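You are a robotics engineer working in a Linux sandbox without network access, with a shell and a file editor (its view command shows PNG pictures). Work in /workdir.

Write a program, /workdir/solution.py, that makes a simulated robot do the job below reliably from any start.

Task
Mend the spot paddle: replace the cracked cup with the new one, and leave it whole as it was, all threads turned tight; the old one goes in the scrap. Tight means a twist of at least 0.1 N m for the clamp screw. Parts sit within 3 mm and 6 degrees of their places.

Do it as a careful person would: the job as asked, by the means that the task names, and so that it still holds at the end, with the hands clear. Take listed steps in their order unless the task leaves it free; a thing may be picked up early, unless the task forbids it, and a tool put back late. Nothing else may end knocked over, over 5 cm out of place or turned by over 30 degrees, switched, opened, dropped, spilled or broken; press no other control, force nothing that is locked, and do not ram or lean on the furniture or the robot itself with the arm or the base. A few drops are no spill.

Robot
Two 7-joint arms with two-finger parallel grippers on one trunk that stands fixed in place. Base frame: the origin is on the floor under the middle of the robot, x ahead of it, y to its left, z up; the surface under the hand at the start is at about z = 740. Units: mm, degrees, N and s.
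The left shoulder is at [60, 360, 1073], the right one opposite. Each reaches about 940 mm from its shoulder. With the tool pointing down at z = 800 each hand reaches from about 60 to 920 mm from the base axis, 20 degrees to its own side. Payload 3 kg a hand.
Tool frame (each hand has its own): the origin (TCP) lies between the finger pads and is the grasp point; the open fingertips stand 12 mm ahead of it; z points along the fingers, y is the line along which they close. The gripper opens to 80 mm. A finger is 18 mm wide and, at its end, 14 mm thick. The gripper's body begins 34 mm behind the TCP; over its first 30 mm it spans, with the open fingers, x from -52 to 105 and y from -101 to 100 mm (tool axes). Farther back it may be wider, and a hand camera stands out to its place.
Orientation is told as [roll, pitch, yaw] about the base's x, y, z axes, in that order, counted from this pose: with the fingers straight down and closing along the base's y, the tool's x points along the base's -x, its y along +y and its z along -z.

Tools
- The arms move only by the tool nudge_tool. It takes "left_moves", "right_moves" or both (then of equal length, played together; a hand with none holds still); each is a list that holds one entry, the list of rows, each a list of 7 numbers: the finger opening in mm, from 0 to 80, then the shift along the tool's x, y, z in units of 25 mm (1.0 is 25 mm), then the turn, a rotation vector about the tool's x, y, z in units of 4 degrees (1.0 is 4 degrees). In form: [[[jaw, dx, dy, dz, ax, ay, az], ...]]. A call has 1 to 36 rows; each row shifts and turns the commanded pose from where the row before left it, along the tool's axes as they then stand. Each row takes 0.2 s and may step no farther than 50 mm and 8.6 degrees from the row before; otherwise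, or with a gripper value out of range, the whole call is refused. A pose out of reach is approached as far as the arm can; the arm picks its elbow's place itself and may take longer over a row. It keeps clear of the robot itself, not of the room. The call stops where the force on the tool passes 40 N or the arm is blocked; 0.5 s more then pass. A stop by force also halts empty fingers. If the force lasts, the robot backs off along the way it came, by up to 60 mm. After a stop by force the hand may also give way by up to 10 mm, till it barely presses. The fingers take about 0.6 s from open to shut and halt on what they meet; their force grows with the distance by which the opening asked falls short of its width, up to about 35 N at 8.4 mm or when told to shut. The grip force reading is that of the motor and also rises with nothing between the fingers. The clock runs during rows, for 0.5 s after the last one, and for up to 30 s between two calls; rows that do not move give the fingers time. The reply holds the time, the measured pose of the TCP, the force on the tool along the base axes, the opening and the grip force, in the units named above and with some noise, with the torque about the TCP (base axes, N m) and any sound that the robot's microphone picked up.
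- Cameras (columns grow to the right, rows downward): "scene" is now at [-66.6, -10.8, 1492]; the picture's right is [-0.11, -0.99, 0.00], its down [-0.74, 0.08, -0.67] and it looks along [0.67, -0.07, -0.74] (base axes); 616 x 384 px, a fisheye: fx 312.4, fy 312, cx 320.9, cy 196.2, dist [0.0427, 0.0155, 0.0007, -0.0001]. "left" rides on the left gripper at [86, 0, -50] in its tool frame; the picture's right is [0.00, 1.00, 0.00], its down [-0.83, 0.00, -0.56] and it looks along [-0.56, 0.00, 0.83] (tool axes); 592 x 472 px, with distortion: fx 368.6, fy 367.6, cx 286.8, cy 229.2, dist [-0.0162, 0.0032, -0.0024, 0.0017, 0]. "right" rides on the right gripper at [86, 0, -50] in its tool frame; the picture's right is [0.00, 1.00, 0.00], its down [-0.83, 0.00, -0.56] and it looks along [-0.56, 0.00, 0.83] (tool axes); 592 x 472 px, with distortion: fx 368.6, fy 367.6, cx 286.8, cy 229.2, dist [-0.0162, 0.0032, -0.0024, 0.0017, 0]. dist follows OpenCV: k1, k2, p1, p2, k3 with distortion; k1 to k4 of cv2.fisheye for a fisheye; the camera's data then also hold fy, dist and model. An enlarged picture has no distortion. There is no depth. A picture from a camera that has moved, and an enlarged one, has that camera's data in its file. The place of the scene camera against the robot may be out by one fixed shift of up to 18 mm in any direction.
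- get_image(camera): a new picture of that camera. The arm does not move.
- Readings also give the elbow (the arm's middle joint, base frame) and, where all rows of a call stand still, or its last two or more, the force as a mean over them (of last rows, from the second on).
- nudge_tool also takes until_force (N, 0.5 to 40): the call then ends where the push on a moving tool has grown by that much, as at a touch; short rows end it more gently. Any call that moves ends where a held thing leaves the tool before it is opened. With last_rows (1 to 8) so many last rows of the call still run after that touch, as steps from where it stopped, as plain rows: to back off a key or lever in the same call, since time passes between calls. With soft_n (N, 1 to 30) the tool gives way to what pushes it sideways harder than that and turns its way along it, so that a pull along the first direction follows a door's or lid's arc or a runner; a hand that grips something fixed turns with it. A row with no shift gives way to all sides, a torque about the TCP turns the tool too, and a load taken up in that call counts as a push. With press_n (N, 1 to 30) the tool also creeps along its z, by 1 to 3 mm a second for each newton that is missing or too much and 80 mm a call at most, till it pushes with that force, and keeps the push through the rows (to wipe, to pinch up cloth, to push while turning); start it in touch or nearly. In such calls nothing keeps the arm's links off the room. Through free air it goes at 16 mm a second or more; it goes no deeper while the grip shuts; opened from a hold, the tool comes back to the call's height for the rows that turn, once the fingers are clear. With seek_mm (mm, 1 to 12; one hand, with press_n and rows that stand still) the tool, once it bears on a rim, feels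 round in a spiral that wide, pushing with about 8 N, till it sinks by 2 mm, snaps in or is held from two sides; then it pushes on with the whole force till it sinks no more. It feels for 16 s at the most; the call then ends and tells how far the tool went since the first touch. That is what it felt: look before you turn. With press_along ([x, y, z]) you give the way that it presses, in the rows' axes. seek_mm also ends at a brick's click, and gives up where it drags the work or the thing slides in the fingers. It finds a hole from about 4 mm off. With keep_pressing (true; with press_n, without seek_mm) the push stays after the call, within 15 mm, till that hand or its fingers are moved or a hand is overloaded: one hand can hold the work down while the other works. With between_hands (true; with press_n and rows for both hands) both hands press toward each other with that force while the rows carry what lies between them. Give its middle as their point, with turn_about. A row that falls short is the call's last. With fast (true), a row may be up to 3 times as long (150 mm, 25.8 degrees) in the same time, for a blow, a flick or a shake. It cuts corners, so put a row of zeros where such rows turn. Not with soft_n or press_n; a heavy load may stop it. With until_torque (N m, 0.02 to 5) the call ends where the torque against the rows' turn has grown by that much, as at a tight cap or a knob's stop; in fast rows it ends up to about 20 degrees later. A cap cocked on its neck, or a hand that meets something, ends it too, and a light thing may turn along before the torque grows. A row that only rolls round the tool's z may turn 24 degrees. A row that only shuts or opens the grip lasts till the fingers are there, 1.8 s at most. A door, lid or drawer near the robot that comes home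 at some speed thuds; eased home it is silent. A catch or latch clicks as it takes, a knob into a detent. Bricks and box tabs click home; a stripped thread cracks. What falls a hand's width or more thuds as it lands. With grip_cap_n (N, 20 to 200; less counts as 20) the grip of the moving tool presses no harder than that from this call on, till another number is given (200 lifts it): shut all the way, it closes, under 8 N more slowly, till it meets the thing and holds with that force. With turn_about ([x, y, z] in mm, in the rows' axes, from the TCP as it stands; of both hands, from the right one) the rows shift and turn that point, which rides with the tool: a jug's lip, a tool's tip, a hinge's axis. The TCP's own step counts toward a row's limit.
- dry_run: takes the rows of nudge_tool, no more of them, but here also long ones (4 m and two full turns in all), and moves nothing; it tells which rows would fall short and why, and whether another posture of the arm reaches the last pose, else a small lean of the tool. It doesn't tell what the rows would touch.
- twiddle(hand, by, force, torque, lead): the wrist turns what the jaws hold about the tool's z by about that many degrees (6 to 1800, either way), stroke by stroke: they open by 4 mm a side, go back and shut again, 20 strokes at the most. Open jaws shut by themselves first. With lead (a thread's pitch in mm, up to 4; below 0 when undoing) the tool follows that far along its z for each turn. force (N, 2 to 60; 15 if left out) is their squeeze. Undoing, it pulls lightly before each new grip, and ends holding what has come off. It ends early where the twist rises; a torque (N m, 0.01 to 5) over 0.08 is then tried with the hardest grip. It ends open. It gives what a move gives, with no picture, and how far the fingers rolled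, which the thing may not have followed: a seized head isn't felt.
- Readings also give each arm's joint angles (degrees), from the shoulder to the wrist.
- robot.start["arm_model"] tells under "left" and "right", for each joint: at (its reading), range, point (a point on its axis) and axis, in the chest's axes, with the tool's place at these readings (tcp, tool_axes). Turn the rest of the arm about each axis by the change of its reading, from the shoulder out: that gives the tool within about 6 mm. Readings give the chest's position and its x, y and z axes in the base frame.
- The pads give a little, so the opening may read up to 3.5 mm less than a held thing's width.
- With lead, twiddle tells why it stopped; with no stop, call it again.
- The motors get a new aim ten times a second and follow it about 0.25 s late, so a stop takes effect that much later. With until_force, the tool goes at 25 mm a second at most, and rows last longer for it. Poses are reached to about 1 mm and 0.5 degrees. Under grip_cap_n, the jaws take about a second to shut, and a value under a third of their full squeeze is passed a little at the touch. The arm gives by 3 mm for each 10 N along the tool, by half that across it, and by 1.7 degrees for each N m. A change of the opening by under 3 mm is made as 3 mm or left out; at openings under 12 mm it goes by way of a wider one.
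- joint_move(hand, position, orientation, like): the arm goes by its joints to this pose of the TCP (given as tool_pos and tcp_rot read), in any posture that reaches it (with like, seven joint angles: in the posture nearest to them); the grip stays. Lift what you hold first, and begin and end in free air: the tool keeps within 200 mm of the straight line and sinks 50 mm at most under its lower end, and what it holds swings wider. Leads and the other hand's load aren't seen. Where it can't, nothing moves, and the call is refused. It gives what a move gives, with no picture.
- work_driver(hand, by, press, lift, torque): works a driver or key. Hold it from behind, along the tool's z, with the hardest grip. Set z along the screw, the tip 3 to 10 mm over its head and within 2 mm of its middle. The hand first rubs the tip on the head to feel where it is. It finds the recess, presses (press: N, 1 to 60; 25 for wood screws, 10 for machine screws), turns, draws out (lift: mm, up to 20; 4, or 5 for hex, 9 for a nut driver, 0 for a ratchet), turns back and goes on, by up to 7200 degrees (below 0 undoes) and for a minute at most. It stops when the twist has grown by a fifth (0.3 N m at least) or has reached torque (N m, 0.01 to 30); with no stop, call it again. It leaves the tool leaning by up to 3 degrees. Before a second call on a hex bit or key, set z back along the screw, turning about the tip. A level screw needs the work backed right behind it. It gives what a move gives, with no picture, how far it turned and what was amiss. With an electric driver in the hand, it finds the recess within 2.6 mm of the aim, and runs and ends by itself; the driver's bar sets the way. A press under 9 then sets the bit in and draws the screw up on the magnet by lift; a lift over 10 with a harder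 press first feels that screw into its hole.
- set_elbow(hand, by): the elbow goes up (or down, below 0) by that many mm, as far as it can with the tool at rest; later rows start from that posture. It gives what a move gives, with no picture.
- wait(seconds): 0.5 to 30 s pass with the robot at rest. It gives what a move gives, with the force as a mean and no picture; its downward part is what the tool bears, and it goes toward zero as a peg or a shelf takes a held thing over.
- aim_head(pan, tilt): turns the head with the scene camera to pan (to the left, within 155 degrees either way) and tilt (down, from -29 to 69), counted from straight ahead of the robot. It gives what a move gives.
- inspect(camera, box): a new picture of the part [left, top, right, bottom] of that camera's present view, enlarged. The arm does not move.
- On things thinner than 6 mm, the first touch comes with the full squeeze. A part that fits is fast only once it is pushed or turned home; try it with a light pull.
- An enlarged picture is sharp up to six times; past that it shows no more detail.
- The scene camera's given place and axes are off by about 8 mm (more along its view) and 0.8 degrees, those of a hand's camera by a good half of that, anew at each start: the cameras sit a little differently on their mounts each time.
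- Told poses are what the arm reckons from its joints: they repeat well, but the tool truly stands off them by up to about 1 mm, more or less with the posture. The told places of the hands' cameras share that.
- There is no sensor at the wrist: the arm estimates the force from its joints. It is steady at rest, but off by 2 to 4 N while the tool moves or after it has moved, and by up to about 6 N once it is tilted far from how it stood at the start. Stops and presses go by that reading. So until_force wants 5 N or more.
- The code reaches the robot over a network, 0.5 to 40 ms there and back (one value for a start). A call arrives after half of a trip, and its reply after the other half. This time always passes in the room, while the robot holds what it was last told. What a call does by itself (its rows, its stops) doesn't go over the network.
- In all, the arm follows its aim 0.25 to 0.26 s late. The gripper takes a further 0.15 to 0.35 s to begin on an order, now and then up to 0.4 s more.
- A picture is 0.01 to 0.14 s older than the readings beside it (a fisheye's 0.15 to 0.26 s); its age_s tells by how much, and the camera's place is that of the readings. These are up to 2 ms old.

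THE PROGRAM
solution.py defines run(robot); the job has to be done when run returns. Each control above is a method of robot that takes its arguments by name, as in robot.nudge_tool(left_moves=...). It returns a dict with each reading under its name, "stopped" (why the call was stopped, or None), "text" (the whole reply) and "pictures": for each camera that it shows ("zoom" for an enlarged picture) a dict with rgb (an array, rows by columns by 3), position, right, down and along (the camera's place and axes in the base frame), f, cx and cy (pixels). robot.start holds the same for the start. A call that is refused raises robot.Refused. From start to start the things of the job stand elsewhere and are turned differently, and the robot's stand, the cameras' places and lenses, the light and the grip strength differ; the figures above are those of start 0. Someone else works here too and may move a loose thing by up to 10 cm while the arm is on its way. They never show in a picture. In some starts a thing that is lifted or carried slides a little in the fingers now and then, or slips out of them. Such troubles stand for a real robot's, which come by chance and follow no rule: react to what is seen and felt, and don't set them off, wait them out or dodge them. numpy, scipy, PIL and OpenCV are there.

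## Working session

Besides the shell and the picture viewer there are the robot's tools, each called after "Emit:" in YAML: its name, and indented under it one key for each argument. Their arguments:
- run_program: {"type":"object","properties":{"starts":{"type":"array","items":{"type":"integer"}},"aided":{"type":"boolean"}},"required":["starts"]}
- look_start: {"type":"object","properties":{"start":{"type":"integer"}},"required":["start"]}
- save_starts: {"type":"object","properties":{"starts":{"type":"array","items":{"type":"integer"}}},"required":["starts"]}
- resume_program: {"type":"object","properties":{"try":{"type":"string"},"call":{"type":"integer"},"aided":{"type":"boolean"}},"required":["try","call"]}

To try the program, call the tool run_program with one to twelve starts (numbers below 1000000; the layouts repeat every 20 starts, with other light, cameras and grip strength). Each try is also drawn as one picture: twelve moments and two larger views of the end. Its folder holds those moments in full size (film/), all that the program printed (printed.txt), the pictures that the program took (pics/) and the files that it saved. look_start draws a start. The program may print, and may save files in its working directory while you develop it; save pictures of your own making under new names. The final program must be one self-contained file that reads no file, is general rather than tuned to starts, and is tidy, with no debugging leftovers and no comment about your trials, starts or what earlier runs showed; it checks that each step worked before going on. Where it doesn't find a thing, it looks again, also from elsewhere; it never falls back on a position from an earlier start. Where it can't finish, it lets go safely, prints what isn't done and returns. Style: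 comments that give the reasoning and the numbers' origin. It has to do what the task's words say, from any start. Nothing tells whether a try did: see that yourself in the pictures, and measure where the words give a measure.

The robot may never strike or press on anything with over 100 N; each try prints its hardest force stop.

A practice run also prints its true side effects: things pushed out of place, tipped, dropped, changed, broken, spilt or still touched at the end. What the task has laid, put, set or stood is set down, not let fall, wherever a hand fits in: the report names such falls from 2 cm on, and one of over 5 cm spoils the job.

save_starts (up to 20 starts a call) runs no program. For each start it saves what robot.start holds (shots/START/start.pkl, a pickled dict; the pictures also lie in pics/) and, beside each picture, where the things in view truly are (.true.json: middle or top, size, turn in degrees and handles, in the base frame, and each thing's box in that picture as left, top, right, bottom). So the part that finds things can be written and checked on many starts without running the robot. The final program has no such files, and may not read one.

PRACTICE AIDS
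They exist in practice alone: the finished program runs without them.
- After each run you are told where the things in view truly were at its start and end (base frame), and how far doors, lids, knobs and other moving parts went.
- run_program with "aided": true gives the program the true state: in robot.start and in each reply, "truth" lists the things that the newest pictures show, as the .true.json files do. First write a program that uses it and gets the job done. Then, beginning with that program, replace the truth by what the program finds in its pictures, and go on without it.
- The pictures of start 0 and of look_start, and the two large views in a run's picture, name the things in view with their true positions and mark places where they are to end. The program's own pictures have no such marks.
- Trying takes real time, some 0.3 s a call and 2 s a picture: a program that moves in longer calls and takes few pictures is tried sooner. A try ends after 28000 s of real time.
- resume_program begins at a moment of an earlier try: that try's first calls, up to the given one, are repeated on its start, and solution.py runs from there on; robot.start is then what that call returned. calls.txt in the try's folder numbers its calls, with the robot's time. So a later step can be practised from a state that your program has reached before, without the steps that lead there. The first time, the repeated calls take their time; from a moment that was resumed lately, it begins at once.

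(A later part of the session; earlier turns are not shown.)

```bash
cd /workdir && grep -v "^  " runs/047_start305/log.txt | cut -c1-230; sed -n 14,52p runs/046_start305/calls.txt | awk '{printf "%s:%s%s ", $1,$2,substr($4,1,1)}'
```

```text
> calibrate right
> calibrate left
SEEK v1 scrap tray (array([ 526.6, -190.8,  746.9,   -0.6,   -0. ,    0.1]), [0.68, 0.97], 'ERR [ 1.6 -0.6 -0.7] yaw 0.1 tilt 1/0') 3.2
FIT v2 scrap tray True 0.72 0.97 at [ 527.3 -190.2  748.    -0.    -0.     0.2]  ERR [ 2.3 -0.2  0.4] yaw 0.2 tilt 0/0
SEEK v3 new cup (array([ 538. ,  261.9,  749.5, -171.8,  -21. ,   10.8]), [0.76, 0.92], 'ERR [14.3 22.2 -5.3] yaw -83.4 tilt 170/0') 2.7
FIT v4 new cup False 0.12 0.03 at [ 536.2  265.1  770.7    0.     0.  -167.4]  ERR [91.2 45.  -0.1] yaw -84.4 tilt 0/0
> find left new cup
SEEK v5 new cup (array([ 480.4,  268.4,  768. , -111.4, -129. ,  -12.9]), [0.32, 0.9], 'ERR [ 1.3 -1.4 -0.2] yaw 1.3 tilt 167/0') 7.8
SEEK v6 new cup (array([ 491.1,  188. ,  762.1,  134. , -116.9,    0.6]), [0.42, 0.89], 'ERR [ 0.7 -0.2  1.7] yaw 0.8 tilt 178/0') 8.2
FIT v7 new cup True 0.54 0.86 at [ 490.9  189.1  759.9  134.5 -118.4    0.7] moved [-64.4  57.9 -11.   -1.2  11.4  96.5] ERR [0.7 0.9 0.1] yaw 0.2 tilt 179/0
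SEEK v8 screwdriver (array([ 343.4, -310.1,  760.6,   10.4,   12.4, -179.1]), [0.42, 0.7], 'ERR [-109.7   -1.8  -10.3] yaw -89.3 tilt 10/0') 1.3
FIT v9 screwdriver False 0.42 0.70 at [ 344.3 -307.5  764.8    3.6    0.  -178.4]  ERR [-109.2   -1.3   -0.9] yaw -88.5 tilt 2/0
> find left screwdriver
SEEK v10 screwdriver (array([ 315. , -307.6,  765.1,    0.5,    3.9,   -0.2]), [0.64, 0.86], 'ERR [-1.6  0.3 -2.6] yaw 89.8 tilt 4/0') 3.8
FIT v11 screwdriver True 0.59 0.87 at [ 314.8 -308.1  764.7    0.5    3.8    0.1] moved [ 28.   -2.8   7.1 -16.4 -11.5 178.4] ERR [-1.8 -0.  -2.8] yaw -89.9 tilt 4/0
ROOMS [-inf, -inf, -inf, -inf, -inf, -inf, -inf, -inf, -inf, -inf, -inf, -inf, -inf, -inf, -inf, -inf, -inf, -inf, -inf, -inf, -inf, -inf, -inf, -inf, -inf, -inf]
END scrap tray [ 527.3 -190.2  748.    -0.    -0.     0.2]
END new cup [ 490.9  189.1  759.9  134.5 -118.4    0.7]
END screwdriver [ 314.8 -308.1  764.7   -0.     3.8    0.1]
14:33.9g 15:37.0n 16:37.1g 17:40.3n 18:40.3g 19:47.1n 20:47.1g 21:56.7n 22:56.8g 23:60.0n 24:60.0g 25:63.2n 26:63.2g 27:73.1n 28:73.1g 29:76.3n 30:76.4g 31:79.5n 32:79.6g 33:85.3n 34:85.3g 35:88.5n 36:88.6g 37:91.8n 38:91.8g 39:96.9n 40:96.9g 41:100.1n 42:100.2g 43:103.4n 44:103.4g 45:107.2n 46:107.3g 47:108.9n 48:111.5n 49:112.4n 50:113.6n 51:114.3n 52:115.1n 
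```

```bash
cd /workdir && cat mk.sh && wc -l src/* && cat src/c_vision.py
```

```text
#!/bin/bash
# mk.sh [extra dev files]: assemble solution.py
cd /workdir/src; cat a_geometry.py b_shapes.py b_parts.py c_vision.py d_arm.py e_job.py "$@" > ../solution.py; cd ..; python -m py_compile solution.py && wc -l solution.py
   90 src/a_geometry.py
  161 src/b_parts.py
  137 src/b_shapes.py
  274 src/c_vision.py
  189 src/d_arm.py
  664 src/e_job.py
  111 src/x_dev.py
   21 src/y_pivot.py
    9 src/y_short.py
    7 src/y_survey.py
 1663 total


# -------------------------------------------------------------------- vision

class View:
    """A picture without distortion, and the pose that it was taken from."""

    def __init__(self, picture, camera, hiding, cast):
        rgb = np.asarray(picture["rgb"], np.uint8)
        self.focal = np.array([picture["f"], picture.get("fy", picture["f"])])
        self.centre = np.array([picture["cx"], picture["cy"]])
        self.size = np.array(rgb.shape[1::-1])
        if picture.get("dist") is not None:
            K = np.r_[np.c_[np.diag(self.focal), self.centre], [[0, 0, 1]]]
            maps = cv2.initUndistortRectifyMap(K, np.array(picture["dist"]), None, K, tuple(self.size), cv2.CV_32FC1)
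            rgb = cv2.remap(rgb, *maps, cv2.INTER_CUBIC, borderMode=cv2.BORDER_REPLICATE)
        self.rgb = cv2.GaussianBlur(rgb.astype(np.float32), (0, 0), 0.7)
        self.pose, self.hiding = camera, hiding  # the latter rides in front of the camera
        red, green, blue = np.moveaxis(np.log(self.rgb + 4), 2, 0)
        self.tints = np.dstack([red - green, blue - green, np.log(self.rgb.mean(2) + 4)]) - np.float32(cast)
        # Most of a picture is flat, so the median slope measures its grain.
        self.grain = float(np.median(norm(np.gradient(self.rgb[::4], axis=1), axis=2)))

    def pixels(self, points, T=SAME):
        """Where points, given in the frame T, fall in the picture."""
        seen = carry(inv(self.pose) @ T, points)
        return seen[:, :2] / np.maximum(seen[:, 2:], 1) * self.focal + self.centre

    def rays(self, uv):
        """The way through each pixel, in the base frame, for 1 mm of depth."""
        return np.c_[(uv - self.centre) / self.focal, np.ones(len(uv))] @ self.pose[:3, :3].T

    def inside(self, uv):
        return np.all((uv > 4) & (uv < self.size - 5), axis=-1)

    def depths(self, uv, solids):
        """How deep in the picture each pixel meets the first solid."""
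        rays, depths = self.rays(uv).T.astype(np.float32), np.full(len(uv), 5000.0)
        for S, half in solids + self.hiding.solids:
            eye, way = carry(inv(S), self.pose[:3, 3]), np.float32(S[:3, :3].T) @ rays + 1e-9
            # Solids are shrunk a little, or each would hide its own edges.
            a, b = (np.float32(side * (half - 0.7) - eye)[:, None] / way for side in (-1, 1))
            enter, leave = np.minimum(a, b).max(0), np.maximum(a, b).min(0)
            depths = np.where((enter > 0) & (enter < leave), np.minimum(depths, enter), depths)
        return depths

    def shown(self, shape, T, around):
        """The part of a shape that this view can see."""
        eye = carry(inv(T), self.pose[:3, 3])[None]
        kept = []
        for rows, margin in (shape.edges, 0), (shape.spots, 1.5):  # a colour is not read right beside another thing
            solids = [(T @ S, half) for S, half in shape.solids] + [(S, half + margin) for S, half in around.solids]
            rows = rows[facing(rows, eye)[0]]
            uv, depth = self.pixels(rows[:, :3], T), carry(inv(self.pose) @ T, rows[:, :3])[:, 2]
            kept.append(rows[self.inside(uv) & (depth > 0) & (depth < self.depths(uv, solids) + 0.1)])
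        return Shape(*kept)

    def tints_at(self, uv):
        u, v = uv.round().astype(int).T
        return self.tints[v, u]

    def match(self, edges, T, reach):
        """For each edge point the picture's likeliest edge within `reach` pixels.

        Gives its place, the direction across it, and a weight from 0 to 1.
        """
        uv = self.pixels(edges[:, :3], T)
        along = self.pixels(edges[:, :3] + 0.1 * edges[:, 3:6], T) - uv
        along /= norm(along, axis=1, keepdims=True) + 1e-9
        across = along[:, ::-1] * [1, -1]
        if not len(uv):
            return uv, across, np.zeros(0)
        offsets = np.arange(-reach - 1, reach + 1.1, 0.5)
        lines = uv[:, None] + offsets[:, None] * across[:, None]
        profile = sum(cv2.remap(self.rgb, (lines + s * along[:, None]).astype(np.float32), None, cv2.INTER_CUBIC,
                                borderMode=cv2.BORDER_REPLICATE) for s in (-1.5, 0, 1.5)) / 3
        slope = norm(profile[:, 2:] - profile[:, :-2], axis=2)
        before, peak, after = slope[:, :-2], slope[:, 1:-1], slope[:, 2:]
        strength = (peak - 2 * self.grain).clip(0) * ((peak >= before) & (peak > after))
        strength /= strength + 3 * self.grain + 2
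        best = np.arange(len(uv)), np.argmax(strength / (1 + 2 * (offsets[2:-2] / reach) ** 2), 1)
        between = (after - before)[best] / (2 * peak - before - after)[best].clip(1e-6) / 4
        return uv + (offsets[2:-2][best[1]] + between.clip(-0.3, 0.3))[:, None] * across, across, strength[best]


def facing(rows, eyes):
    """For each eye, which edge points or spots are turned its way."""
    def front(k):
        return eyes @ rows[:, k:k + 3].T > np.sum(rows[:, :3] * rows[:, k:k + 3], 1)
    if rows.shape[1] == 7:
        return front(3)
    return np.where(rows[:, 12] > 0, front(6) != front(9), front(6) | front(9))


def likeness(tints, colour):
    """1 for the very colour, 0 at the edge of its range, -1 for another one."""
    colour = COLOURS[np.int_(colour)]
    return (1 - np.sum(((tints - colour[..., :3]) / colour[..., 3:]) ** 2, axis=-1)).clip(-1)


class Judge:
    """Weighs what one view says for or against many poses of a shape at once."""

    def __init__(self, view, shape, around, near=None):
        """With no pose `near`, faint edges don't count, nor those that the things around account for."""
        self.view = view
        if near is not None:
            shape = view.shown(shape, near, around)
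        every = 1 + len(shape.edges) // (200 if near is not None else 500)
        self.edges, self.spots = (random.permutation(rows)[::every] for rows in (shape.edges, shape.spots))
        grid = np.mgrid[2:view.size[1] + 2:4, 2:view.size[0] + 2:4]
        self.depth = view.depths(grid[::-1].reshape(2, -1).T, around.solids).reshape(grid.shape[1:])
        dx, dy = (cv2.Sobel(view.rgb, cv2.CV_32F, *order) for order in ((1, 0), (0, 1)))
        # Sobel's kernel multiplies the slope by 8.  Soft shadows stay under 2.5 times the least slope that shows.
        least = 8 * (1 + view.grain) * (2.5 if near is None else 1)
        self.lines = cv2.Canny(np.int16(dx), np.int16(dy), least, 2 * least, L2gradient=True)
        if near is None:
            known = view.shown(around, SAME, Shape()).edges
            ends = np.stack([view.pixels(known[:, :3] + s * known[:, 3:6]) for s in (-2, 2)], 1)
            cv2.polylines(self.lines, list(ends.round().astype(np.int32)), False, 0, 4)
        # For 8 directions, how far each pixel is from an edge that runs that way.
        runs = np.arctan2(2 * np.sum(dx * dy, 2), np.sum(dx * dx - dy * dy, 2)) / np.pi * 4 + 4
        self.distances = np.array([cv2.distanceTransform(np.uint8((self.lines == 0) | (abs((runs - k + 4) % 8 - 4) > 0.9)),
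                                                         cv2.DIST_L2, 3) for k in range(8)])

    def cast(self, rows, C):
        """The rows seen at the poses C (camera frame): pose, row, place, pixel."""
        i, j = np.nonzero(facing(rows, -np.einsum("nij,ni->nj", C[:, :3, :3], C[:, :3, 3])))
        seen = (C[:, :3, :3] @ rows[:, :3].T)[i, :, j] + C[i, :3, 3]
        uv = (seen[:, :2] / seen[:, 2:].clip(1) * self.view.focal + self.view.centre + 0.5).astype(int)
        keep = np.flatnonzero(self.view.inside(uv))
        keep = keep[seen[keep, 2] < self.depth[uv[keep, 1] // 4, uv[keep, 0] // 4] + 3]
        return i[keep], j[keep], seen[keep], uv[keep]

    def rate(self, poses, slack):
        """The evidence for each pose, if edges may be off by `slack` mm."""
        C = inv(self.view.pose) @ poses
        i, j, seen, uv = self.cast(self.edges, C)
        way = (C[:, :3, :3] @ self.edges[:, 3:6].T)[i, :, j]
        way = way[:, :2] * seen[:, 2:] - seen[:, :2] * way[:, 2:]
        runs = np.round(np.arctan2(way[:, 1], way[:, 0]) / np.pi * 8).astype(int) % 8
        off = self.distances[runs, uv[:, 1], uv[:, 0]] / (2 + slack * self.view.focal[0] / seen[:, 2])
        # Faint edges are often missed, so a miss weighs less than a hit; and
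        # with much slack a hit says little.
        marks = np.bincount(i, (0.7 - off).clip(-0.3), len(poses)) / (1 + slack / 3)
        i, j, _, uv = self.cast(self.spots, C)
        return marks + np.bincount(i, likeness(self.view.tints_at(uv), self.spots[j, 6]), len(poses))


def scatter(poses, middle, doubt):
    """The poses, each moved at random by about `doubt`, along and about the base's axes."""
    moves = nudge(random.normal(size=(len(poses), 6)) * doubt)
    centres = poses[:, :3, :3] @ middle + poses[:, :3, 3]
    moves[:, :3, 3] += centres - np.einsum("nij,nj->ni", moves[:, :3, :3], centres)
    return moves @ poses


def climb(judges, poses, middle, doubt, climbers):
    """Lets the best poses climb in ever smaller steps, ever fewer of them; best first."""
    doubt = np.array(doubt, float)
    poses = poses[:, None]
    for step in range(14):
        slack = doubt[:3].max()
        marks = np.concatenate([sum(judge.rate(some, slack) for judge in judges)
                                for some in np.array_split(poses.reshape(-1, 4, 4), 1 + poses.size // 8000)]).reshape(poses.shape[:2])
        order = np.argsort(-marks.max(1))
        best = poses[order, marks.argmax(1)[order]]
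        # Of poses that are much the same only the best goes on, or one patch of clutter would draw them all.
        cells = np.c_[(best[:, :3, :3] @ middle + best[:, :3, 3]) / (2 * slack), best[:, :3, 1] * 20 / doubt[3:].max()].round()
        best = best[np.sort(np.unique(cells, axis=0, return_index=True)[1])][:max(4, int(climbers * 0.8 ** step))]
        poses = scatter(np.repeat(best, 16, 0), middle, doubt).reshape(-1, 16, 4, 4)
        poses[:, 0] = best
        doubt *= 0.82
    return best


def adjust(sightings, p, doubt, around, reaches=(5, 3, 2, 1.5)):
    """Improves the numbers p till they lay the shapes' edges on the pictures' edges.

    `sightings` are (view, shape, function from p to the shape's pose);
    `doubt` tells how far from 0 each number may well be.
    """
    prior = np.diag(np.array(doubt, float) ** -2)
    shown = [view.shown(shape, where(p), around).edges for view, shape, where in sightings]
    for reach in reaches:
        errors, slopes, weights = [], [], []
        for (view, _, where), edges in zip(sightings, shown):
            found, across, weight = view.match(edges, where(p), reach)
            off = [np.sum((view.pixels(edges[:, :3], where(q)) - found) * across, 1) for q in (p, *(p + 0.01 * np.eye(len(p))))]
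            errors.append(off[0])
            slopes.append((np.transpose(off[1:]) - off[0][:, None]) / 0.01)
            weights.append(weight)
        error, slope, weight = map(np.concatenate, (errors, slopes, weights))
        step = np.zeros(len(p))
        for _ in range(4):
            # Stray matches fade out.  Neighbouring points err alike, so each
            # counts as if it were good to 1.5 pixels only.
            trust = weight / (1 + ((error + slope @ step) / (0.3 * reach)) ** 2) ** 2 / 1.5 ** 2
            step = -np.linalg.solve(slope.T * trust @ slope + prior, slope.T * trust @ error + prior @ p)
        p = p + step
    return p


def support(shape, T, views, around):
    """The shares of the edges and of the colours that are seen where they should be."""
    edges, colours = [], []
    for view in views:
        shown = view.shown(shape, T, around)
        found, _, weight = view.match(shown.edges, T, 2)
        edges += list((norm(found - view.pixels(shown.points, T), axis=1) < 1.2) & (weight > 0.1))
        colours += list(likeness(view.tints_at(view.pixels(shown.spots[:, :3], T)), shown.spots[:, 6]) > 0)
    # A top face that would lie inside something else speaks against the pose, though it isn't seen.
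    tops = shape.spots[shape.spots[:, 3:6] @ T[2, :3] > 0.5]
    colours += [False] * np.sum(around.distances(carry(T, tops[:, :3] - tops[:, 3:6])) < 0)
    # A glimpse of a few points proves nothing.
    return sum(edges) / max(len(edges), 25), (sum(colours) + 3) / (len(colours) + 3)


def refine(shape, T, views, doubt, around, pivot=None):
    """The pose near T that suits the views best.

    `doubt` is along the base's axes and about them, through `pivot` or the shape's middle.
    """
    pivot = carry(T, shape.middle) if pivot is None else pivot
    centre, starts = pose(*pivot), [STILL]

    def where(p):
        return centre @ nudge(p) @ inv(centre) @ T
    if max(doubt[:3]) > 1:
        judges = [Judge(view, shape, around, T) for view in views]
        found = climb(judges, where(random.normal(size=(200, 6)) * doubt), shape.middle, np.multiply(doubt, 0.5), 12)
        starts += [as_nudge(inv(centre) @ best @ inv(T) @ centre) for best in found]
    # Walls show two edges 3 mm apart, so only a close look tells the right start from its neighbour.
    found = [where(adjust([(view, shape, where) for view in views], p, doubt, around)) for p in starts]
    return max(found, key=lambda T: support(shape, T, views, around)[0])


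def guesses(judge, shape, colour, attitudes, centre, radius, count):
    """Poses that put a spot of the shape on a pixel of its colour near an unexplained edge."""
    view = judge.view
    v, u = np.nonzero((likeness(view.tints, colour) > 0.2) & (judge.distances.min(0) < 6))
    rays = view.rays(np.c_[u, v])
    points = view.pose[:3, 3] + rays * judge.depth[v // 4, u // 4, None]
    near = np.flatnonzero((norm(points[:, :2] - centre[:2], axis=1) < radius) & (points[:, 2] < BOARD_TOP + 80))
    if not len(near):
        return np.zeros((0, 4, 4))
    near, spins = random.choice(near, count), np.zeros((count, 6))
    spins[:, 5] = random.uniform(0, 360, count)
    poses = nudge(spins) @ attitudes[random.integers(len(attitudes), size=count)]
    spots = shape.spots[shape.spots[:, 6] == colour]
    upper = np.argmax((poses[:, 2, :3] @ spots[:, 3:6].T > 0.5) + random.random((count, len(spots))), axis=1)
    spots = np.einsum("nij,nj->ni", poses[:, :3, :3], spots[upper, :3])
    # The shape's lowest point is as high as what the pixel would show without it.
    heights = spots[:, 2] - np.min(poses[:, 2, :3] @ shape.points[::7].T, axis=1)
    poses[:, :3, 3] = points[near] + rays[near] * (heights / rays[near, 2])[:, None] - spots
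    return poses


def search(shape, attitudes, views, around, centre, radius):
    """The likeliest pose within `radius` of a point, or None; `attitudes` are the ways the shape may lie."""
    judges = [Judge(view, shape.outside(), around) for view in views]
    cases = list(product(judges, set(judges[0].spots[:, 6])))
    poses = np.concatenate([guesses(judge, shape, colour, np.array(attitudes), centre, radius, 24000 // len(cases))
                            for judge, colour in cases])
    if not len(poses):
        return None
    # What has only one way to lie stands flat on the board.
    size = np.ptp(shape.points, axis=0).max() / 16
    rise, lean = (size / 2, 4) if len(attitudes) > 1 else (0.7, 0.3)
    found = climb(judges, poses, shape.middle, [size, size, rise, lean, lean, 8], 300)
    found = [refine(shape, T, views, [1, 1, 1, lean, lean, 2], around) for T in found]
    # A pose that is sunk into something else has only borrowed its edges.
    found = [T for T in found if np.mean(around.distances(carry(T, shape.points)) < -2.5) < 0.1]
    return max(found, key=lambda T: sum(judge.rate(T[None], 0)[0] for judge in judges), default=None)
```

```bash
cd /workdir && cat ov.py t19.py src/x_dev.py src/y_survey.py; grep -v "^  " runs/047_start305/log.txt | cut -c1-200 | head -60
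```

```text
import sys,glob,numpy as np
from PIL import Image
from tools import montage
# ov.py run cols scale n n n   (or run:n)
run=sys.argv[1]; fs=[]
for a in sys.argv[4:]:
    r,n=(a.split(':') if ':' in a else (run,a)); fs.append(glob.glob(f'runs/{r.replace("_","_start")}/v{int(n):03d}_*.jpg')[0])
montage([np.array(Image.open(f)) for f in fs],'tmp/m.png',int(sys.argv[2]),float(sys.argv[3]),[f[5:].replace('start','') for f in fs])
from dev import *
import re
from multiprocessing import Pool
class R: start={'pictures':{}}
def things():
    return {'clamp bar':flat_part("clamp bar", slat(9, STEEL), 49, [1], (0,)),'pad strip':flat_part("s", slat(5, BLACK), 49, [1], (0,)),'screw cover':flat_part("c", COVER, 49, [1], (0,)),
     'new cup':cup_part('n',BLUE),'cracked cup':cup_part('o',YELLOW),'screwdriver':screwdriver()}
TH=things(); NAMES['screwdriver']='cross screwdriver'
def one(a):
    f,rep=a; d=load(f); th=TH[d['name']]; t=tcentre(d['truth'],d['name'],d['point'])
    S.random=np.random.default_rng(rep); t0=time.process_time()
    T=S.search(th.shape,th.lies,d['views'],d['around'],d['point'],d['radius']); dt=time.process_time()-t0
    e=999 if T is None else norm(carry(T,th.shape.middle)-t['centre'])
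    return e,dt,(0,0) if T is None else support(th.shape,T,d['views'],d['around'])
if __name__=='__main__':
    pat=sys.argv[1]; reps=int(sys.argv[2]); fs=[]; seen=set()
    for f in sorted(glob.glob('runs/0[2-9][0-9]_*/d*seek*.pkl')):
        if not re.search(pat,f): continue
        d=pickle.load(open(f,'rb'))
        if d['name'] not in TH or 'around' not in d: continue
        t=tcentre(d['truth'],d['name'],d['point'])
        if t is None or norm((t['centre']-d['point'])[:2])>d['radius']-20: continue
        key=(os.path.dirname(f),d['name'],tuple(np.round(np.array(t['centre'])/5)))
        if key in seen: continue
        seen.add(key); fs.append((f,t))
    with Pool(2) as p: res=p.map(one,[(f,r) for f,_ in fs for r in range(reps)])
    ok=0
    for i,(f,t) in enumerate(fs):
        r=res[i*reps:(i+1)*reps]; n=sum(x[0]<7 for x in r); ok+=n
        if n<reps or '-v' in sys.argv: print(f[5:],t['tilt'],[(round(x[0]),round(float(x[2][0]),2)) for x in r])
    print(ok,'of',len(res),'cpu',np.mean([x[1] for x in res]))


# ---- development only: logging, and staged drops
import pickle, io, time, traceback
from PIL import Image
DROP = None
LOG = open('log.txt', 'w', buffering=1); _print = print
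def log(*a): _print(*a, file=LOG)
def print(*a): _print(f"[{ST['t']:.0f}s #{ST['n']}]", *a); log('!!', *a)
ST = dict(t=0, n=0, truth=[], k=0, bench=None)
np.set_printoptions(suppress=True, precision=1, linewidth=200)
class Log:
    def __init__(s, robot): s.r = robot; s.start = robot.start; s.Refused = robot.Refused
    def __getattr__(s, name):
        def call(**kw):
            if DROP and name == 'nudge_tool': r = DROP(s.r, kw) or s.r.nudge_tool(**kw)
            else: r = getattr(s.r, name)(**kw)
            ST['grip'] = max(ST.get('grip', 0), r.get('right_grasp_force', 0)); ST['n'] += 1; ST['t'] = r.get('time', ST['t']); ST['truth'] = r.get('truth', ST['truth'])
            if name not in ('get_image', 'inspect'):
                h = 'right' if 'right_moves' in kw or kw.get('hand') == 'right' else 'left'
                log(f"  {ST['n']} {r['time']} {h[0]} {r[h+'_tool_pos']} {r[h+'_tcp_rot']} F{r[h+'_wrist_force']} T{r[h+'_wrist_torque'][2]} {[t['yaw'] for t in ST['truth'] if t['name'] == 'clamp screw']} gap {r[h+'_finger_gap']} j7 {r[h+'_joint angles'][6]}",
                    (r['stopped'] or '').replace('the force on the tool', 'F').replace('stopped in ', '')[:70], r.get('heard', ''))
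                if name == 'twiddle': log('TWIDDLE', r['stopped'], r.get('fingers rolled'), r.get('strokes'), [(t['centre'][1], t['yaw']) for t in ST['truth'] if t['name'] == 'clamp screw'])
            return r
        return call
def terr(thing, T):
    names = {'carrier': 'paddle carrier', 'scrap tray': 'red scrap tray', 'pad strip': 'rubber pad strip', 'left screw': 'clamp screw', 'right screw': 'clamp screw', 'screwdriver': 'cross screwdriver'}
    c = [t for t in ST['truth'] if t['name'] == names.get(thing.name, thing.name) and 'centre' in t]
    if not c: return ''
    m = carry(T, thing.shape.middle); t = min(c, key=lambda t: norm(m - t['centre']))
    return f"ERR {m - t['centre']} yaw {(heading(T) - t['yaw']) % 180 - 90:.1f} tilt {tilt(T):.0f}/{t['tilt']}"
def overlay(view, shape, T, around):
    im = np.clip(view.rgb, 0, 255).astype('uint8').copy(); e = view.shown(shape, T, around).edges
    if len(e):
        uv = view.pixels(e[:, :3], T); f, ac, w = view.match(e, T, 2); ok = (norm(f - uv, axis=1) < 1.2) & (w > .1)
        for u, o in zip(uv, ok): cv2.circle(im, tuple(np.round(u * 16).astype(int)), 12, (0, 255, 0) if o else (255, 0, 0), -1, cv2.LINE_AA, 4)
    return im
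def snap_shot(tag, views, shape, T, around):
    ST['k'] += 1; Image.fromarray(np.hstack([overlay(v, shape, T, around) for v in views])).save(f"v{ST['k']:03d}_{tag.replace(' ', '')}.jpg", quality=88); return ST['k']
def flat(s): return s.edges, s.spots, s.solids
def png(p):
    p = dict(p); b = io.BytesIO(); Image.fromarray(np.asarray(p['rgb'], np.uint8)).save(b, 'png', compress_level=1); p['rgb'] = b.getvalue(); return p
def dump(tag, views, **kw):
    pickle.dump(dict(views=[(png(v.raw), v.pose, flat(v.hiding), v.rawcast) for v in views], truth=ST['truth'], **kw), open(f"d{ST['k']:03d}_{tag.replace(' ', '')}.pkl", 'wb'))
_vi = View.__init__
def _v(self, picture, camera, hiding, cast): _vi(self, picture, camera, hiding, cast); self.raw = picture; self.rawcast = cast
View.__init__ = _v
_support = support; SUP = []
def support(shape, T, views, around):
    r = _support(shape, T, views, around); SUP.append((r, shape, T, views, around)); del SUP[:-4]; return r
_fit = Bench.fit
def fit(self, thing, views, *a, **k):
    old = thing.pose; ok = _fit(self, thing, views, *a, **k); r, shape, T, _, around = SUP[-1]
    n = snap_shot(thing.name + ('' if ok else 'X'), views, shape, T, around)
    if not ok or len(views) > 1: dump('fit' + thing.name, views, name=thing.name, start=a[0] if a else old, T=T, shape=flat(shape), around=flat(around))
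    log(f"FIT v{n} {thing.name} {ok} {r[0]:.2f} {r[1]:.2f} at {as_nudge(T)}", '' if old is None else f"moved {as_nudge(inv(old) @ T)}", terr(thing, T)); return ok
Bench.fit = fit
_seek = Bench.seek
def seek(self, thing, views, point, radius):
    t0 = time.process_time(); T = _seek(self, thing, views, point, radius); around = self.around(thing); shape = self.shape_of(thing)
    n = snap_shot('seek' + thing.name, views, shape, SAME if T is None else T, around)
    if len(views) > 1: dump('seek' + thing.name, views, name=thing.name, T=T, point=point, radius=radius, shape=flat(shape), around=flat(around))
    log(f"SEEK v{n} {thing.name}", None if T is None else (as_nudge(T), np.round(_support(shape, T, views, around), 2).tolist(), terr(thing, T)), round(time.process_time() - t0, 1)); return T
Bench.seek = seek
_cg = Arm.check_grip
def check_grip(self, *a):
    old = self.grip.tool; r = _cg(self, *a); _, shape, _, views, _ = SUP[-1]; n = snap_shot('held' + self.load.name, views, shape, inv(self.grip.tool), Shape())
    if _support(shape, inv(self.grip.tool), views, Shape())[0] < 0.6 or self.load.name == 'screwdriver': dump('held' + self.load.name, views, name=self.load.name, old=old, tool=self.pose)
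    log(f"HELD v{n} {self.load.name}", round(float(_support(shape, inv(self.grip.tool), views, Shape())[0]), 2), as_nudge(inv(old) @ self.grip.tool), terr(self.load, self.pose @ inv(self.grip.tool)), *(['tip', carry(inv(self.grip.tool), np.array([TIP, 0, 0])), 'grasp', inv(self.grip.tool)[:3, 3]] if self.load.name == 'screwdriver' else []))
    return r
Arm.check_grip = check_grip
def traced(name):
    f = getattr(Bench, name)
    def g(self, *a, **k):
        ST['bench'] = self
        log(f"> {name}", *[x.name if hasattr(x, 'name') else f"{x.base.name} {as_nudge(x.offset)}" if isinstance(x, Place) else as_nudge(x.tool) if isinstance(x, Grip) else x for x in a if not isinstance(x, list)]); return f(self, *a, **k)
    setattr(Bench, name, g)
for _n in 'calibrate bring pick put find confirm spin straddle stand_up lay_down gauge drive use_driver'.split(): traced(_n)
_proud = Bench.proud
def proud(self):
    h = _proud(self); log('PROUD', round(h, 1), 'grip', ST.get('grip')); return h
Bench.proud = proud
_strain = Bench.strain
def strain(self, arm, a):
    r = _strain(self, arm, a); log('STRAIN', a, round(r, 2), [t['yaw'] for t in ST['truth'] if t['name'] == 'clamp screw']); return r
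Bench.strain = strain
STAGE = 0
RNG = np.random.default_rng(int(time.time() * 1000) % 2 ** 31)
_send = Arm.send
def send(self, steps, free=False, **o):
    if ST.get('armed') and self.load and free and len(steps) > 7:
        ST['armed'] = False; k = int(RNG.integers(1, len(steps) - 5)); log('STAGED drop at row', k, 'of', len(steps))
        steps = steps[:k] + [(min(80, self.grip.width + 16), v) for _, v in steps[k:k + 3]] + [(min(80, self.grip.width + 16), STILL)] * 3 + [(0, STILL)] * 5
    return _send(self, steps, free, **o)
Arm.send = send
_pick = Bench.pick
def pick(self, arm, thing, grip):
    ST['armed'] = False; _pick(self, arm, thing, grip); ST['armed'] = thing not in self.screws and ST.pop('fresh', False) and RNG.random() < STAGE
Bench.pick = pick
_bring = Bench.bring
def bring(self, *a): ST['fresh'] = True; return _bring(self, *a)
Bench.bring = bring
_ud = Bench.use_driver
def use_driver(self, *a): ST['fresh'] = True; return _ud(self, *a)
Bench.use_driver = use_driver
_run = run
def run(robot):
    t0 = time.process_time()
    try: _run(Log(robot))
    except Exception: _print(traceback.format_exc()[-900:])
    _print('cpu', round(time.process_time() - t0))

def _run(robot):
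    b = Bench(robot); b.park(b.left); b.calibrate(b.right); b.calibrate(b.left); b.survey()
    ob = b.obstacles(b.new)
    log('ROOMS', [round(b.room(b.left, b.new.where, g, ob), 1) for g in b.new.grips])
    for t in b.tray, b.new, b.driver: log('END', t.name, as_nudge(t.pose))
    b.leave()
> calibrate right
> calibrate left
SEEK v1 scrap tray (array([ 526.6, -190.8,  746.9,   -0.6,   -0. ,    0.1]), [0.68, 0.97], 'ERR [ 1.6 -0.6 -0.7] yaw 0.1 tilt 1/0') 3.2
FIT v2 scrap tray True 0.72 0.97 at [ 527.3 -190.2  748.    -0.    -0.     0.2]  ERR [ 2.3 -0.2  0.4] yaw 0.2 tilt 0/0
SEEK v3 new cup (array([ 538. ,  261.9,  749.5, -171.8,  -21. ,   10.8]), [0.76, 0.92], 'ERR [14.3 22.2 -5.3] yaw -83.4 tilt 170/0') 2.7
FIT v4 new cup False 0.12 0.03 at [ 536.2  265.1  770.7    0.     0.  -167.4]  ERR [91.2 45.  -0.1] yaw -84.4 tilt 0/0
> find left new cup
SEEK v5 new cup (array([ 480.4,  268.4,  768. , -111.4, -129. ,  -12.9]), [0.32, 0.9], 'ERR [ 1.3 -1.4 -0.2] yaw 1.3 tilt 167/0') 7.8
SEEK v6 new cup (array([ 491.1,  188. ,  762.1,  134. , -116.9,    0.6]), [0.42, 0.89], 'ERR [ 0.7 -0.2  1.7] yaw 0.8 tilt 178/0') 8.2
FIT v7 new cup True 0.54 0.86 at [ 490.9  189.1  759.9  134.5 -118.4    0.7] moved [-64.4  57.9 -11.   -1.2  11.4  96.5] ERR [0.7 0.9 0.1] yaw 0.2 tilt 179/0
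SEEK v8 screwdriver (array([ 343.4, -310.1,  760.6,   10.4,   12.4, -179.1]), [0.42, 0.7], 'ERR [-109.7   -1.8  -10.3] yaw -89.3 tilt 10/0') 1.3
FIT v9 screwdriver False 0.42 0.70 at [ 344.3 -307.5  764.8    3.6    0.  -178.4]  ERR [-109.2   -1.3   -0.9] yaw -88.5 tilt 2/0
> find left screwdriver
SEEK v10 screwdriver (array([ 315. , -307.6,  765.1,    0.5,    3.9,   -0.2]), [0.64, 0.86], 'ERR [-1.6  0.3 -2.6] yaw 89.8 tilt 4/0') 3.8
FIT v11 screwdriver True 0.59 0.87 at [ 314.8 -308.1  764.7    0.5    3.8    0.1] moved [ 28.   -2.8   7.1 -16.4 -11.5 178.4] ERR [-1.8 -0.  -2.8] yaw -89.9 tilt 4/0
ROOMS [-inf, -inf, -inf, -inf, -inf, -inf, -inf, -inf, -inf, -inf, -inf, -inf, -inf, -inf, -inf, -inf, -inf, -inf, -inf, -inf, -inf, -inf, -inf, -inf, -inf, -inf]
END scrap tray [ 527.3 -190.2  748.    -0.    -0.     0.2]
END new cup [ 490.9  189.1  759.9  134.5 -118.4    0.7]
END screwdriver [ 314.8 -308.1  764.7   -0.     3.8    0.1]
```

```bash
cd /workdir && cat src/e_job.py | head -330
```

```text
# ----------------------------------------------------------------------- job

HOVER = 45    # above a grasp, the whole part is in the picture
THREAD = 4    # a screw is in by 4 turns of 1 mm
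SURE = 0.5    # a pose is believed when most of its edges and colours are seen
# The 6 mm holes take the pins' 3.4 mm tips from 1.3 mm off, so tries 1 mm apart leave no gap.
PECKS = [(0, 0), (0, 0), (0, 1), (0, -1), (1, 0), (-1, 0), (0, 2), (0, -2), (1.5, 1.5), (-1.5, -1.5), (1.5, -1.5), (-1.5, 1.5)]


class Bench:
    """What stands where, and the two arms that work on it."""

    def __init__(self, robot):
        self.robot, self.busy = robot, None
        self.left, self.right = Arm(robot, "left"), Arm(robot, "right")
        self.board, self.stand = Thing("board", BOARD + FITTINGS), Thing("stand", STAND)
        self.carrier, self.tray = Thing("carrier", CARRIER), Thing("scrap tray", TRAY, twins=spins(4))
        self.old, self.new = cup_part("cracked cup", YELLOW), cup_part("new cup", BLUE)
        # The cup's wall leaves no room for a finger beside the strip, except at its end;
        # opened to 28 mm, that finger can feel the cup's flange.
        self.strip = flat_part("pad strip", slat(5, BLACK), 44, [-5, 0.9], (-46, -25, 0, 25), 28)
        self.bar = flat_part("clamp bar", slat(9, STEEL), 49, [-2.5, 4.5, 1], (0, -20, 20, -42))
        self.cover = flat_part("screw cover", COVER, 59, [2, 6], (0, -20, 20, -42))
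        self.screws = [screw_part("left screw", 1), screw_part("right screw", -1)]
        stack = [self.old, self.strip, self.bar, *self.screws, self.cover]
        for part in stack:
            part.place = self.seat_of(part)
        self.driver, self.home = screwdriver(), None
        self.things = [self.board, self.stand, self.carrier, self.tray, self.driver, self.new, *stack]
        self.taken = Shape()  # places on the board that turned out not to be free
        self.failed = []      # the grips that came to nothing since the last one held

    # ------------------------------------------------------------ the scene

    def seat_of(self, part):
        """Strip and bar slide the last 7 mm down the pins alone, which lets the fingers hold them that much deeper."""
        return Place(self.carrier, part.seat, PIN_TOP - part.seat[2, 3], fall=7 if part in (self.strip, self.bar) else 0.7)

    def shape_of(self, thing):
        """Its shape with all that sits on it."""
        return thing.shape + union(part.shape.at(part.place.offset) for part in self.things if part.place and part.place.base is thing)

    def around(self, *spared):
        """All that is known to stand there, but for these things and those in the hands."""
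        spared += (self.left.load, self.right.load)
        pairs = [(thing, thing.place.base if thing.place else thing) for thing in self.things]
        return TABLE + union(thing.shape.at(thing.where) for thing, base in pairs
                             if base.pose is not None and not base.lost and thing not in spared and base not in spared)

    def obstacles(self, *spared):
        return self.around(*spared) + LEAFLET.at(self.board.pose)

    def other(self, arm):
        return self.left if arm is self.right else self.right

    def handy(self, arm, point):
        """This arm, unless the point is at the edge of its reach and better within the other's."""
        return max((arm, self.other(arm)), key=lambda arm: min(arm.ease(point), 15))

    def go(self, arm, goal):
        """Takes an arm over everything to a pose, with the other one out of the way."""
        if self.busy not in (None, arm):
            self.park(self.busy)
        self.busy = arm
        # Each hand spans 200 mm, and a load sticks out beyond that.
        if norm((self.other(arm).aim - goal)[:2, 3]) < 260:
            return False
        ceiling = self.around().points[:, 2].max(initial=BOARD_TOP + PIN_TOP) + 10
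        for higher in 0, 40:
            if arm.travel(goal, ceiling + higher):
                return True
            arm.unbend()
        return False

    def park(self, arm):
        self.busy = None
        arm.travel(pose(420, 620 * arm.side, 1050) @ DOWN, BOARD_TOP + 130)

    # -------------------------------------------------------------- looking

    def orbit(self, arm, point, distance):
        """Three views of a point from three sides."""
        views, middle = [], arm.wrist_middle(point)
        for yaw in sorted((middle - 85, middle, middle + 85), reverse=arm.yaw > middle):
            goal = arm.lookout(point, distance, yaw)
            while self.board.pose is not None and arm.body.at(goal).room(self.obstacles()) < 25:
                goal = raised(goal, 20)
            self.go(arm, goal)
            views.append(arm.view())
        return views

    def calibrate(self, arm):
        """Finds carrier and board, and by them how the camera sits on this hand and tints its pictures."""
        shape = self.shape_of(self.carrier)
        for x, y in (500, 0), (550, 150), (550, -150), (400, 0), (650, 0):
            point = np.array([x, y, BOARD_TOP])
            self.go(arm, arm.lookout(point, 450, 0))
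            views = [arm.view()]
            floor = TABLE.at(pose(z=8))
            C = search(self.old.shape.at(self.old.seat) + COVER.at(self.cover.seat), [SAME], views, floor, point, 400)
            if C is None:
                continue
            C = level(C)
            views += self.orbit(arm, carry(C, np.array([-15, 0, 40])), 200)

            # Each view alone puts the carrier somewhere; the right mount makes them agree.
            def seen(view, p, T):
                return view.pose @ inv(view.pose @ nudge(p[:6])) @ T
            singly = [refine(shape, C, [view], [8, 8, 5, 0.7, 0.7, 1], Shape()) for view in views]
            marks = shape.points[::40]
            p = least_squares(lambda p: np.r_[
                np.concatenate([(view.pixels(marks, seen(view, p, C @ pose(*p[6:]))) - view.pixels(marks, T)).ravel() / 5
                                for view, T in zip(views, singly)]),
                p / [5, 5, 5, 0.6, 0.6, 0.6, 20, 20, 0.5, 5]], np.zeros(10), loss="soft_l1").x
            fix, C = nudge(p[:6]), C @ pose(*p[6:])
            for view in views:
                view.pose = view.pose @ fix

            # Then all edges of all views settle mount, carrier and board together.
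            board = BOARD + FITTINGS + STAND.at(STAND_AT)
            B = C @ inv(CARRIER_AT)
            if support(board, B, views, shape.at(C))[0] < SURE:
                B = refine(board, B, views, [50, 50, 0.3, 0.1, 0.1, 8], shape.at(C))
            p = adjust([(view, what, lambda p, view=view, T=T, k=k: seen(view, p, T @ pose(*p[k:k + 4])))
                        for view in views for what, T, k in ((shape, C, 6), (board, B, 10))],
                       np.zeros(14), [4, 4, 4, 0.5, 0.5, 0.5] + [3, 3, 0.3, 1] * 2, Shape(), (5, 4, 3, 2, 1.5))
            C, B = C @ pose(*p[6:10]), B @ pose(*p[10:])
            for view in views:
                view.pose = view.pose @ nudge(p[:6])
            if min(support(shape, C, views, Shape())[0], support(board, B, views, shape.at(C))[0]) > SURE:
                arm.mount = arm.mount @ fix @ nudge(p[:6])
                arm.cast = np.median(np.concatenate([view.tints_at(view.pixels(view.shown(BOARD, B, shape.at(C)).spots[:, :3], B))
                                                     for view in views]), axis=0) - COLOURS[SLATE, :3]
                self.carrier.pose, self.board.pose, self.stand.pose = C, B, B @ STAND_AT
                return
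        raise Trouble("the paddle was not found")

    def fit(self, thing, views, start=None, doubt=(3, 3, 0.5, 0.5, 0.5, 2)):
        """Corrects a thing's pose by the views; False if they don't show it there."""
        if thing is self.stand:
            start, doubt = self.board.pose @ STAND_AT, (1.1, 1.1, 0.2, 0.1, 0.1, 0.3)
        elif start is None:
            start = thing.pose
            if thing in (self.carrier, self.tray):
                start, doubt = level(start), (3, 3, 0.3, 0.2, 0.2, 1.5)
        shape, around = self.shape_of(thing), self.around(thing)
        T = refine(shape, start, views, doubt, around)
        edges, colours = support(shape, T, views, around)
        # A flat part finds its long edges also when it is far off along them.
        if edges < (0.75 if thing in (self.strip, self.bar, self.cover) else SURE) or colours < SURE:
            return False
        if thing is self.driver:  # it is round, so its roll means nothing
            T = T @ turn(x=-np.degrees(np.arctan2(T[2, 1], T[2, 2])))
        thing.pose, thing.lost = T, False
        return True

    def seek(self, thing, views, point, radius):
        """Searches the views for a thing; of its twin poses, the one nearest to the last is kept."""
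        T = search(self.shape_of(thing), thing.lies, views, self.around(thing), point, radius)
        if T is not None and thing.pose is not None:
            T = min((T @ twin for twin in thing.twins), key=lambda T: apart(T, thing.pose)[1])
        return T

    def find(self, arm, thing, haunts=()):
        """Looks for a thing where it was last, then over ever more of the table."""
        points = [carry(self.board.pose, np.array([x, y, 20]))
                  for x, y in ((0, 0), (60, 200), (-100, 180), (-100, -180), (60, -200), (-200, 0), (0, 380), (0, -380))]
        if thing.pose is not None:
            last = np.r_[carry(thing.pose, thing.shape.middle)[:2], BOARD_TOP + 20]
            points = [last] + sorted(points, key=lambda point: norm(point - last))
        for point in points + points[:3]:
            arm = self.handy(arm, point)
            views, shape, around = self.orbit(arm, point, 260), self.shape_of(thing), self.around(thing)
            found = [refine(shape, T, views, [2] * 6, around) for T in haunts] + [self.seek(thing, views, point, 170)]
            shares = [0 if T is None else np.prod(support(shape, T, views, around)) for T in found]
            T = found[np.argmax(shares)]
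            if max(shares) > 0.3 and self.fit(thing, self.orbit(arm, carry(T, shape.middle), 170), T, [2] * 6):
                return
        raise Trouble(f"the {thing.name} was not found")

    def survey(self):
        """Finds the loose things."""
        middle = self.board.pose[:3, 3]
        self.go(self.left, self.left.lookout(middle + [40, 0, 0], 450, 0))
        views = [self.left.view()]
        for thing in self.tray, self.new, self.driver:
            T = self.seek(thing, views, middle, 450)
            if T is None or not self.fit(thing, views, thing.lying(T), (3, 3, 0.3, 0.3, 0.3, 2)):
                thing.pose = T
                self.find(self.left, thing)

    # ------------------------------------------------------ moving the parts

    def room(self, arm, T, grip, obstacles):
        """The room for the hand, open and shut, that holds a thing at T in this way."""
        body = hand(grip.opening) + hand(grip.width)
        return body.at(T @ grip.tool).room(obstacles) if arm.reaches(T @ grip.tool) else -np.inf

    def choose_grip(self, arm, thing, place):
        """Of the grips that have failed least, the first with room both here and at the place; else the one with most room here."""
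        obstacles, T = self.obstacles(thing), thing.where
        rooms = {grip: self.room(arm, T, grip, obstacles) for grip in thing.grips}
        failures = {grip: sum(np.allclose(grip.tool[:3, 2:], other.tool[:3, 2:]) for other in self.failed)
                    for grip in thing.grips if rooms[grip] > -2}
        if not failures:
            raise Trouble(f"the {thing.name} lies so that it cannot be grasped")
        grips = [grip for grip in failures if failures[grip] == min(failures.values())]
        for twin, grip in product(thing.twins, grips):
            if rooms[grip] > 0.3 and self.room(arm, place.release @ twin, grip, obstacles) > 0:
                return grip
        return max(grips, key=lambda grip: min(rooms[grip], 1))

    def choose_twin(self, arm, thing, grip, place):
        """The way round that leaves the hand most room at the place; 1 mm is enough."""
        obstacles = self.obstacles(thing)
        return max(thing.twins, key=lambda twin: round(min(1, self.room(arm, place.release @ twin, grip, obstacles)), 1))

    def spare_place(self, arm, thing):
        """A free pair of rests, else a free patch of the board, that the hand can get at."""
        if thing in self.screws:
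            return Place(self.stand, STAND_HOLES[self.screws.index(thing)], 23, fall=4)
        if thing is self.driver:
            return self.home
        height = -thing.shape.points[:, 2].min()
        patches = [pose(x, y, height, yaw) for yaw in (0, 90, -90, 180) for x in range(-150, 160, 20) for y in range(-270, 280, 20)]
        here = inv(self.board.pose) @ thing.where
        patches.sort(key=lambda T: norm(T[:2, 3] - here[:2, 3]) + abs(heading(T)))
        obstacles, loose = self.obstacles(thing), self.obstacles(thing, self.board) + self.taken
        fittings = FITTINGS.at(self.board.pose)
        for offset in RESTS * (thing in (self.cover, self.bar, self.strip)) + patches:
            T, shape = self.board.pose @ offset, thing.shape.at(offset)
            inside = np.all(abs(shape.points[:, :2]) < [170, 290])
            if (inside and shape.at(self.board.pose).room(loose if offset[2, 3] == 8 else loose + fittings) > 7
                    and (not arm.load or self.room(arm, T, arm.grip, obstacles) > -1)
                    and any(self.room(arm, T, grip, obstacles) > 0.3 for grip in thing.grips)):
                return Place(self.board, offset, play=np.inf)
        raise Trouble(f"there is no free place for the {thing.name}")

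    def confirm(self, arm, thing, place):
        """Measures a place with the hand still empty, since the thing will hide much of it.

        The hand looks from where it will come with the thing, so that the camera's errors cancel.
        """
        for searched in False, True:
            if place.base.lost:
                self.find(arm, place.base)
            grip = self.choose_grip(arm, thing, place)
            self.go(arm, raised(place.pose, place.depth + HOVER) @ self.choose_twin(arm, thing, grip, place) @ grip.tool)
            place.base.lost = not (self.fit(place.base, [arm.view()]) or searched)
            if not place.base.lost:
                return

    def locate(self, arm, thing, place, haunts):
        """Brings the open hand over a thing and measures where that is.  Gives the grip to take it by."""
        whole = thing.place.base if thing.place else thing
        for searched in False, True:
            for lost in place.base, whole:
                if lost.lost:
                    self.find(arm, lost, haunts if lost is thing else ())
            grip = self.choose_grip(arm, thing, place)
            arm.jaw = grip.opening
            if not self.go(arm, thing.where @ grip.tool @ pose(z=-HOVER)):
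                self.failed.append(grip)
                raise Mishap(f"the hand did not get to the {thing.name}")
            views = [arm.view()]
            whole.lost = not (self.fit(whole, views) or searched or whole is self.stand)
            arrived = whole is thing and not thing.lost and norm((thing.pose - place.pose)[:3, 3]) < 20
            if arrived and place.base in (self.carrier, self.tray):  # these are loose, and may have been pushed along
                place.base.lost = not (self.fit(place.base, views) or searched)
            if not (whole.lost or place.base.lost):
                return grip

    def pick(self, arm, thing, grip):
        T = thing.where
        goal = T @ grip.tool
        arm.jaw = grip.opening
        self.failed.append(grip)  # till it holds
        arm.move(goal @ pose(z=-16))
        short = arm.lower(goal @ pose(z=-2))
        if short < 1.5:
            # Where the tips have to get within a hair of something, they feel for it.
            near = self.room(arm, raised(T, -1.5), grip, self.obstacles(thing)) < 0
            short = arm.touch(raised(goal, -0.9)) if near else 0
            short *= short > -1.6  # else they felt nothing
            arm.move(raised(goal, short), 1.5, free=False)
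        if short > 2.5:
            raise Mishap(f"the fingers met something beside the {thing.name}")
        arm.grip = Grip(inv(T) @ arm.pose, grip.opening, grip.width)
        arm.set_jaw(0)
        thing.loosen()
        if not arm.grasps():
            raise Mishap(f"the fingers missed the {thing.name}")
        # The fingers centre the thing between them and turn it square to them.
        slid = as_nudge(inv(grip.tool) @ arm.grip.tool) * [1, 0, 1, 0, 1, 0]
        arm.load, arm.grip.tool, self.failed = thing, grip.tool @ nudge(slid), []
        # What jams on the pins takes the carrier along, which drags the arm down by 4 mm
        # or more.  The cover is pulled briskly, so that the carrier's inertia helps.
        goal = arm.aim
        for height in 9, 18, 27, 36:
            if not arm.move(raised(goal, height), 9 if thing is self.cover else 4.5, free=False) or arm.lag < -3:
                arm.load = None
                arm.lower(goal)
                raise Mishap(f"the {thing.name} did not come free")
        arm.heard = ""

    def put(self, arm, place):
        """Lines the load up over a place and lowers it; where it misses, it is tried a little aside."""
        thing = arm.load
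        if thing is self.driver:
            return self.lay_down(arm)
        twin = self.choose_twin(arm, thing, arm.grip, place)
        for peck in PECKS if place.play < 3 else PECKS[:1]:
            self.line_up(arm, place, twin)
            grip = arm.grip.tool
            end = place.pose @ pose(*peck) @ twin @ grip
            for height in 6, 3:
                arm.move(raised(end, place.depth + height), rest=1)
            if place.base is self.carrier and norm(grip[:2, 3]) > 10:
                # Held beside its holes, a part that misses the pins tips in the
                # fingers under less force than the arm can feel.  But it shows.
                arm.lower(raised(end, max(place.depth - 6, place.fall)))
                arm.check_grip()
            if apart(grip, arm.grip.tool)[1] < 2.5 and arm.lower(raised(end, place.fall)) < 1.8:
                arm.load, thing.pose = None, place.pose @ twin
                return self.let_go(arm)
            arm.move(raised(arm.aim, place.depth + 5), 4)
        self.avoid(thing, place)
        raise Mishap(f"the {thing.name} did not go into its place")
```

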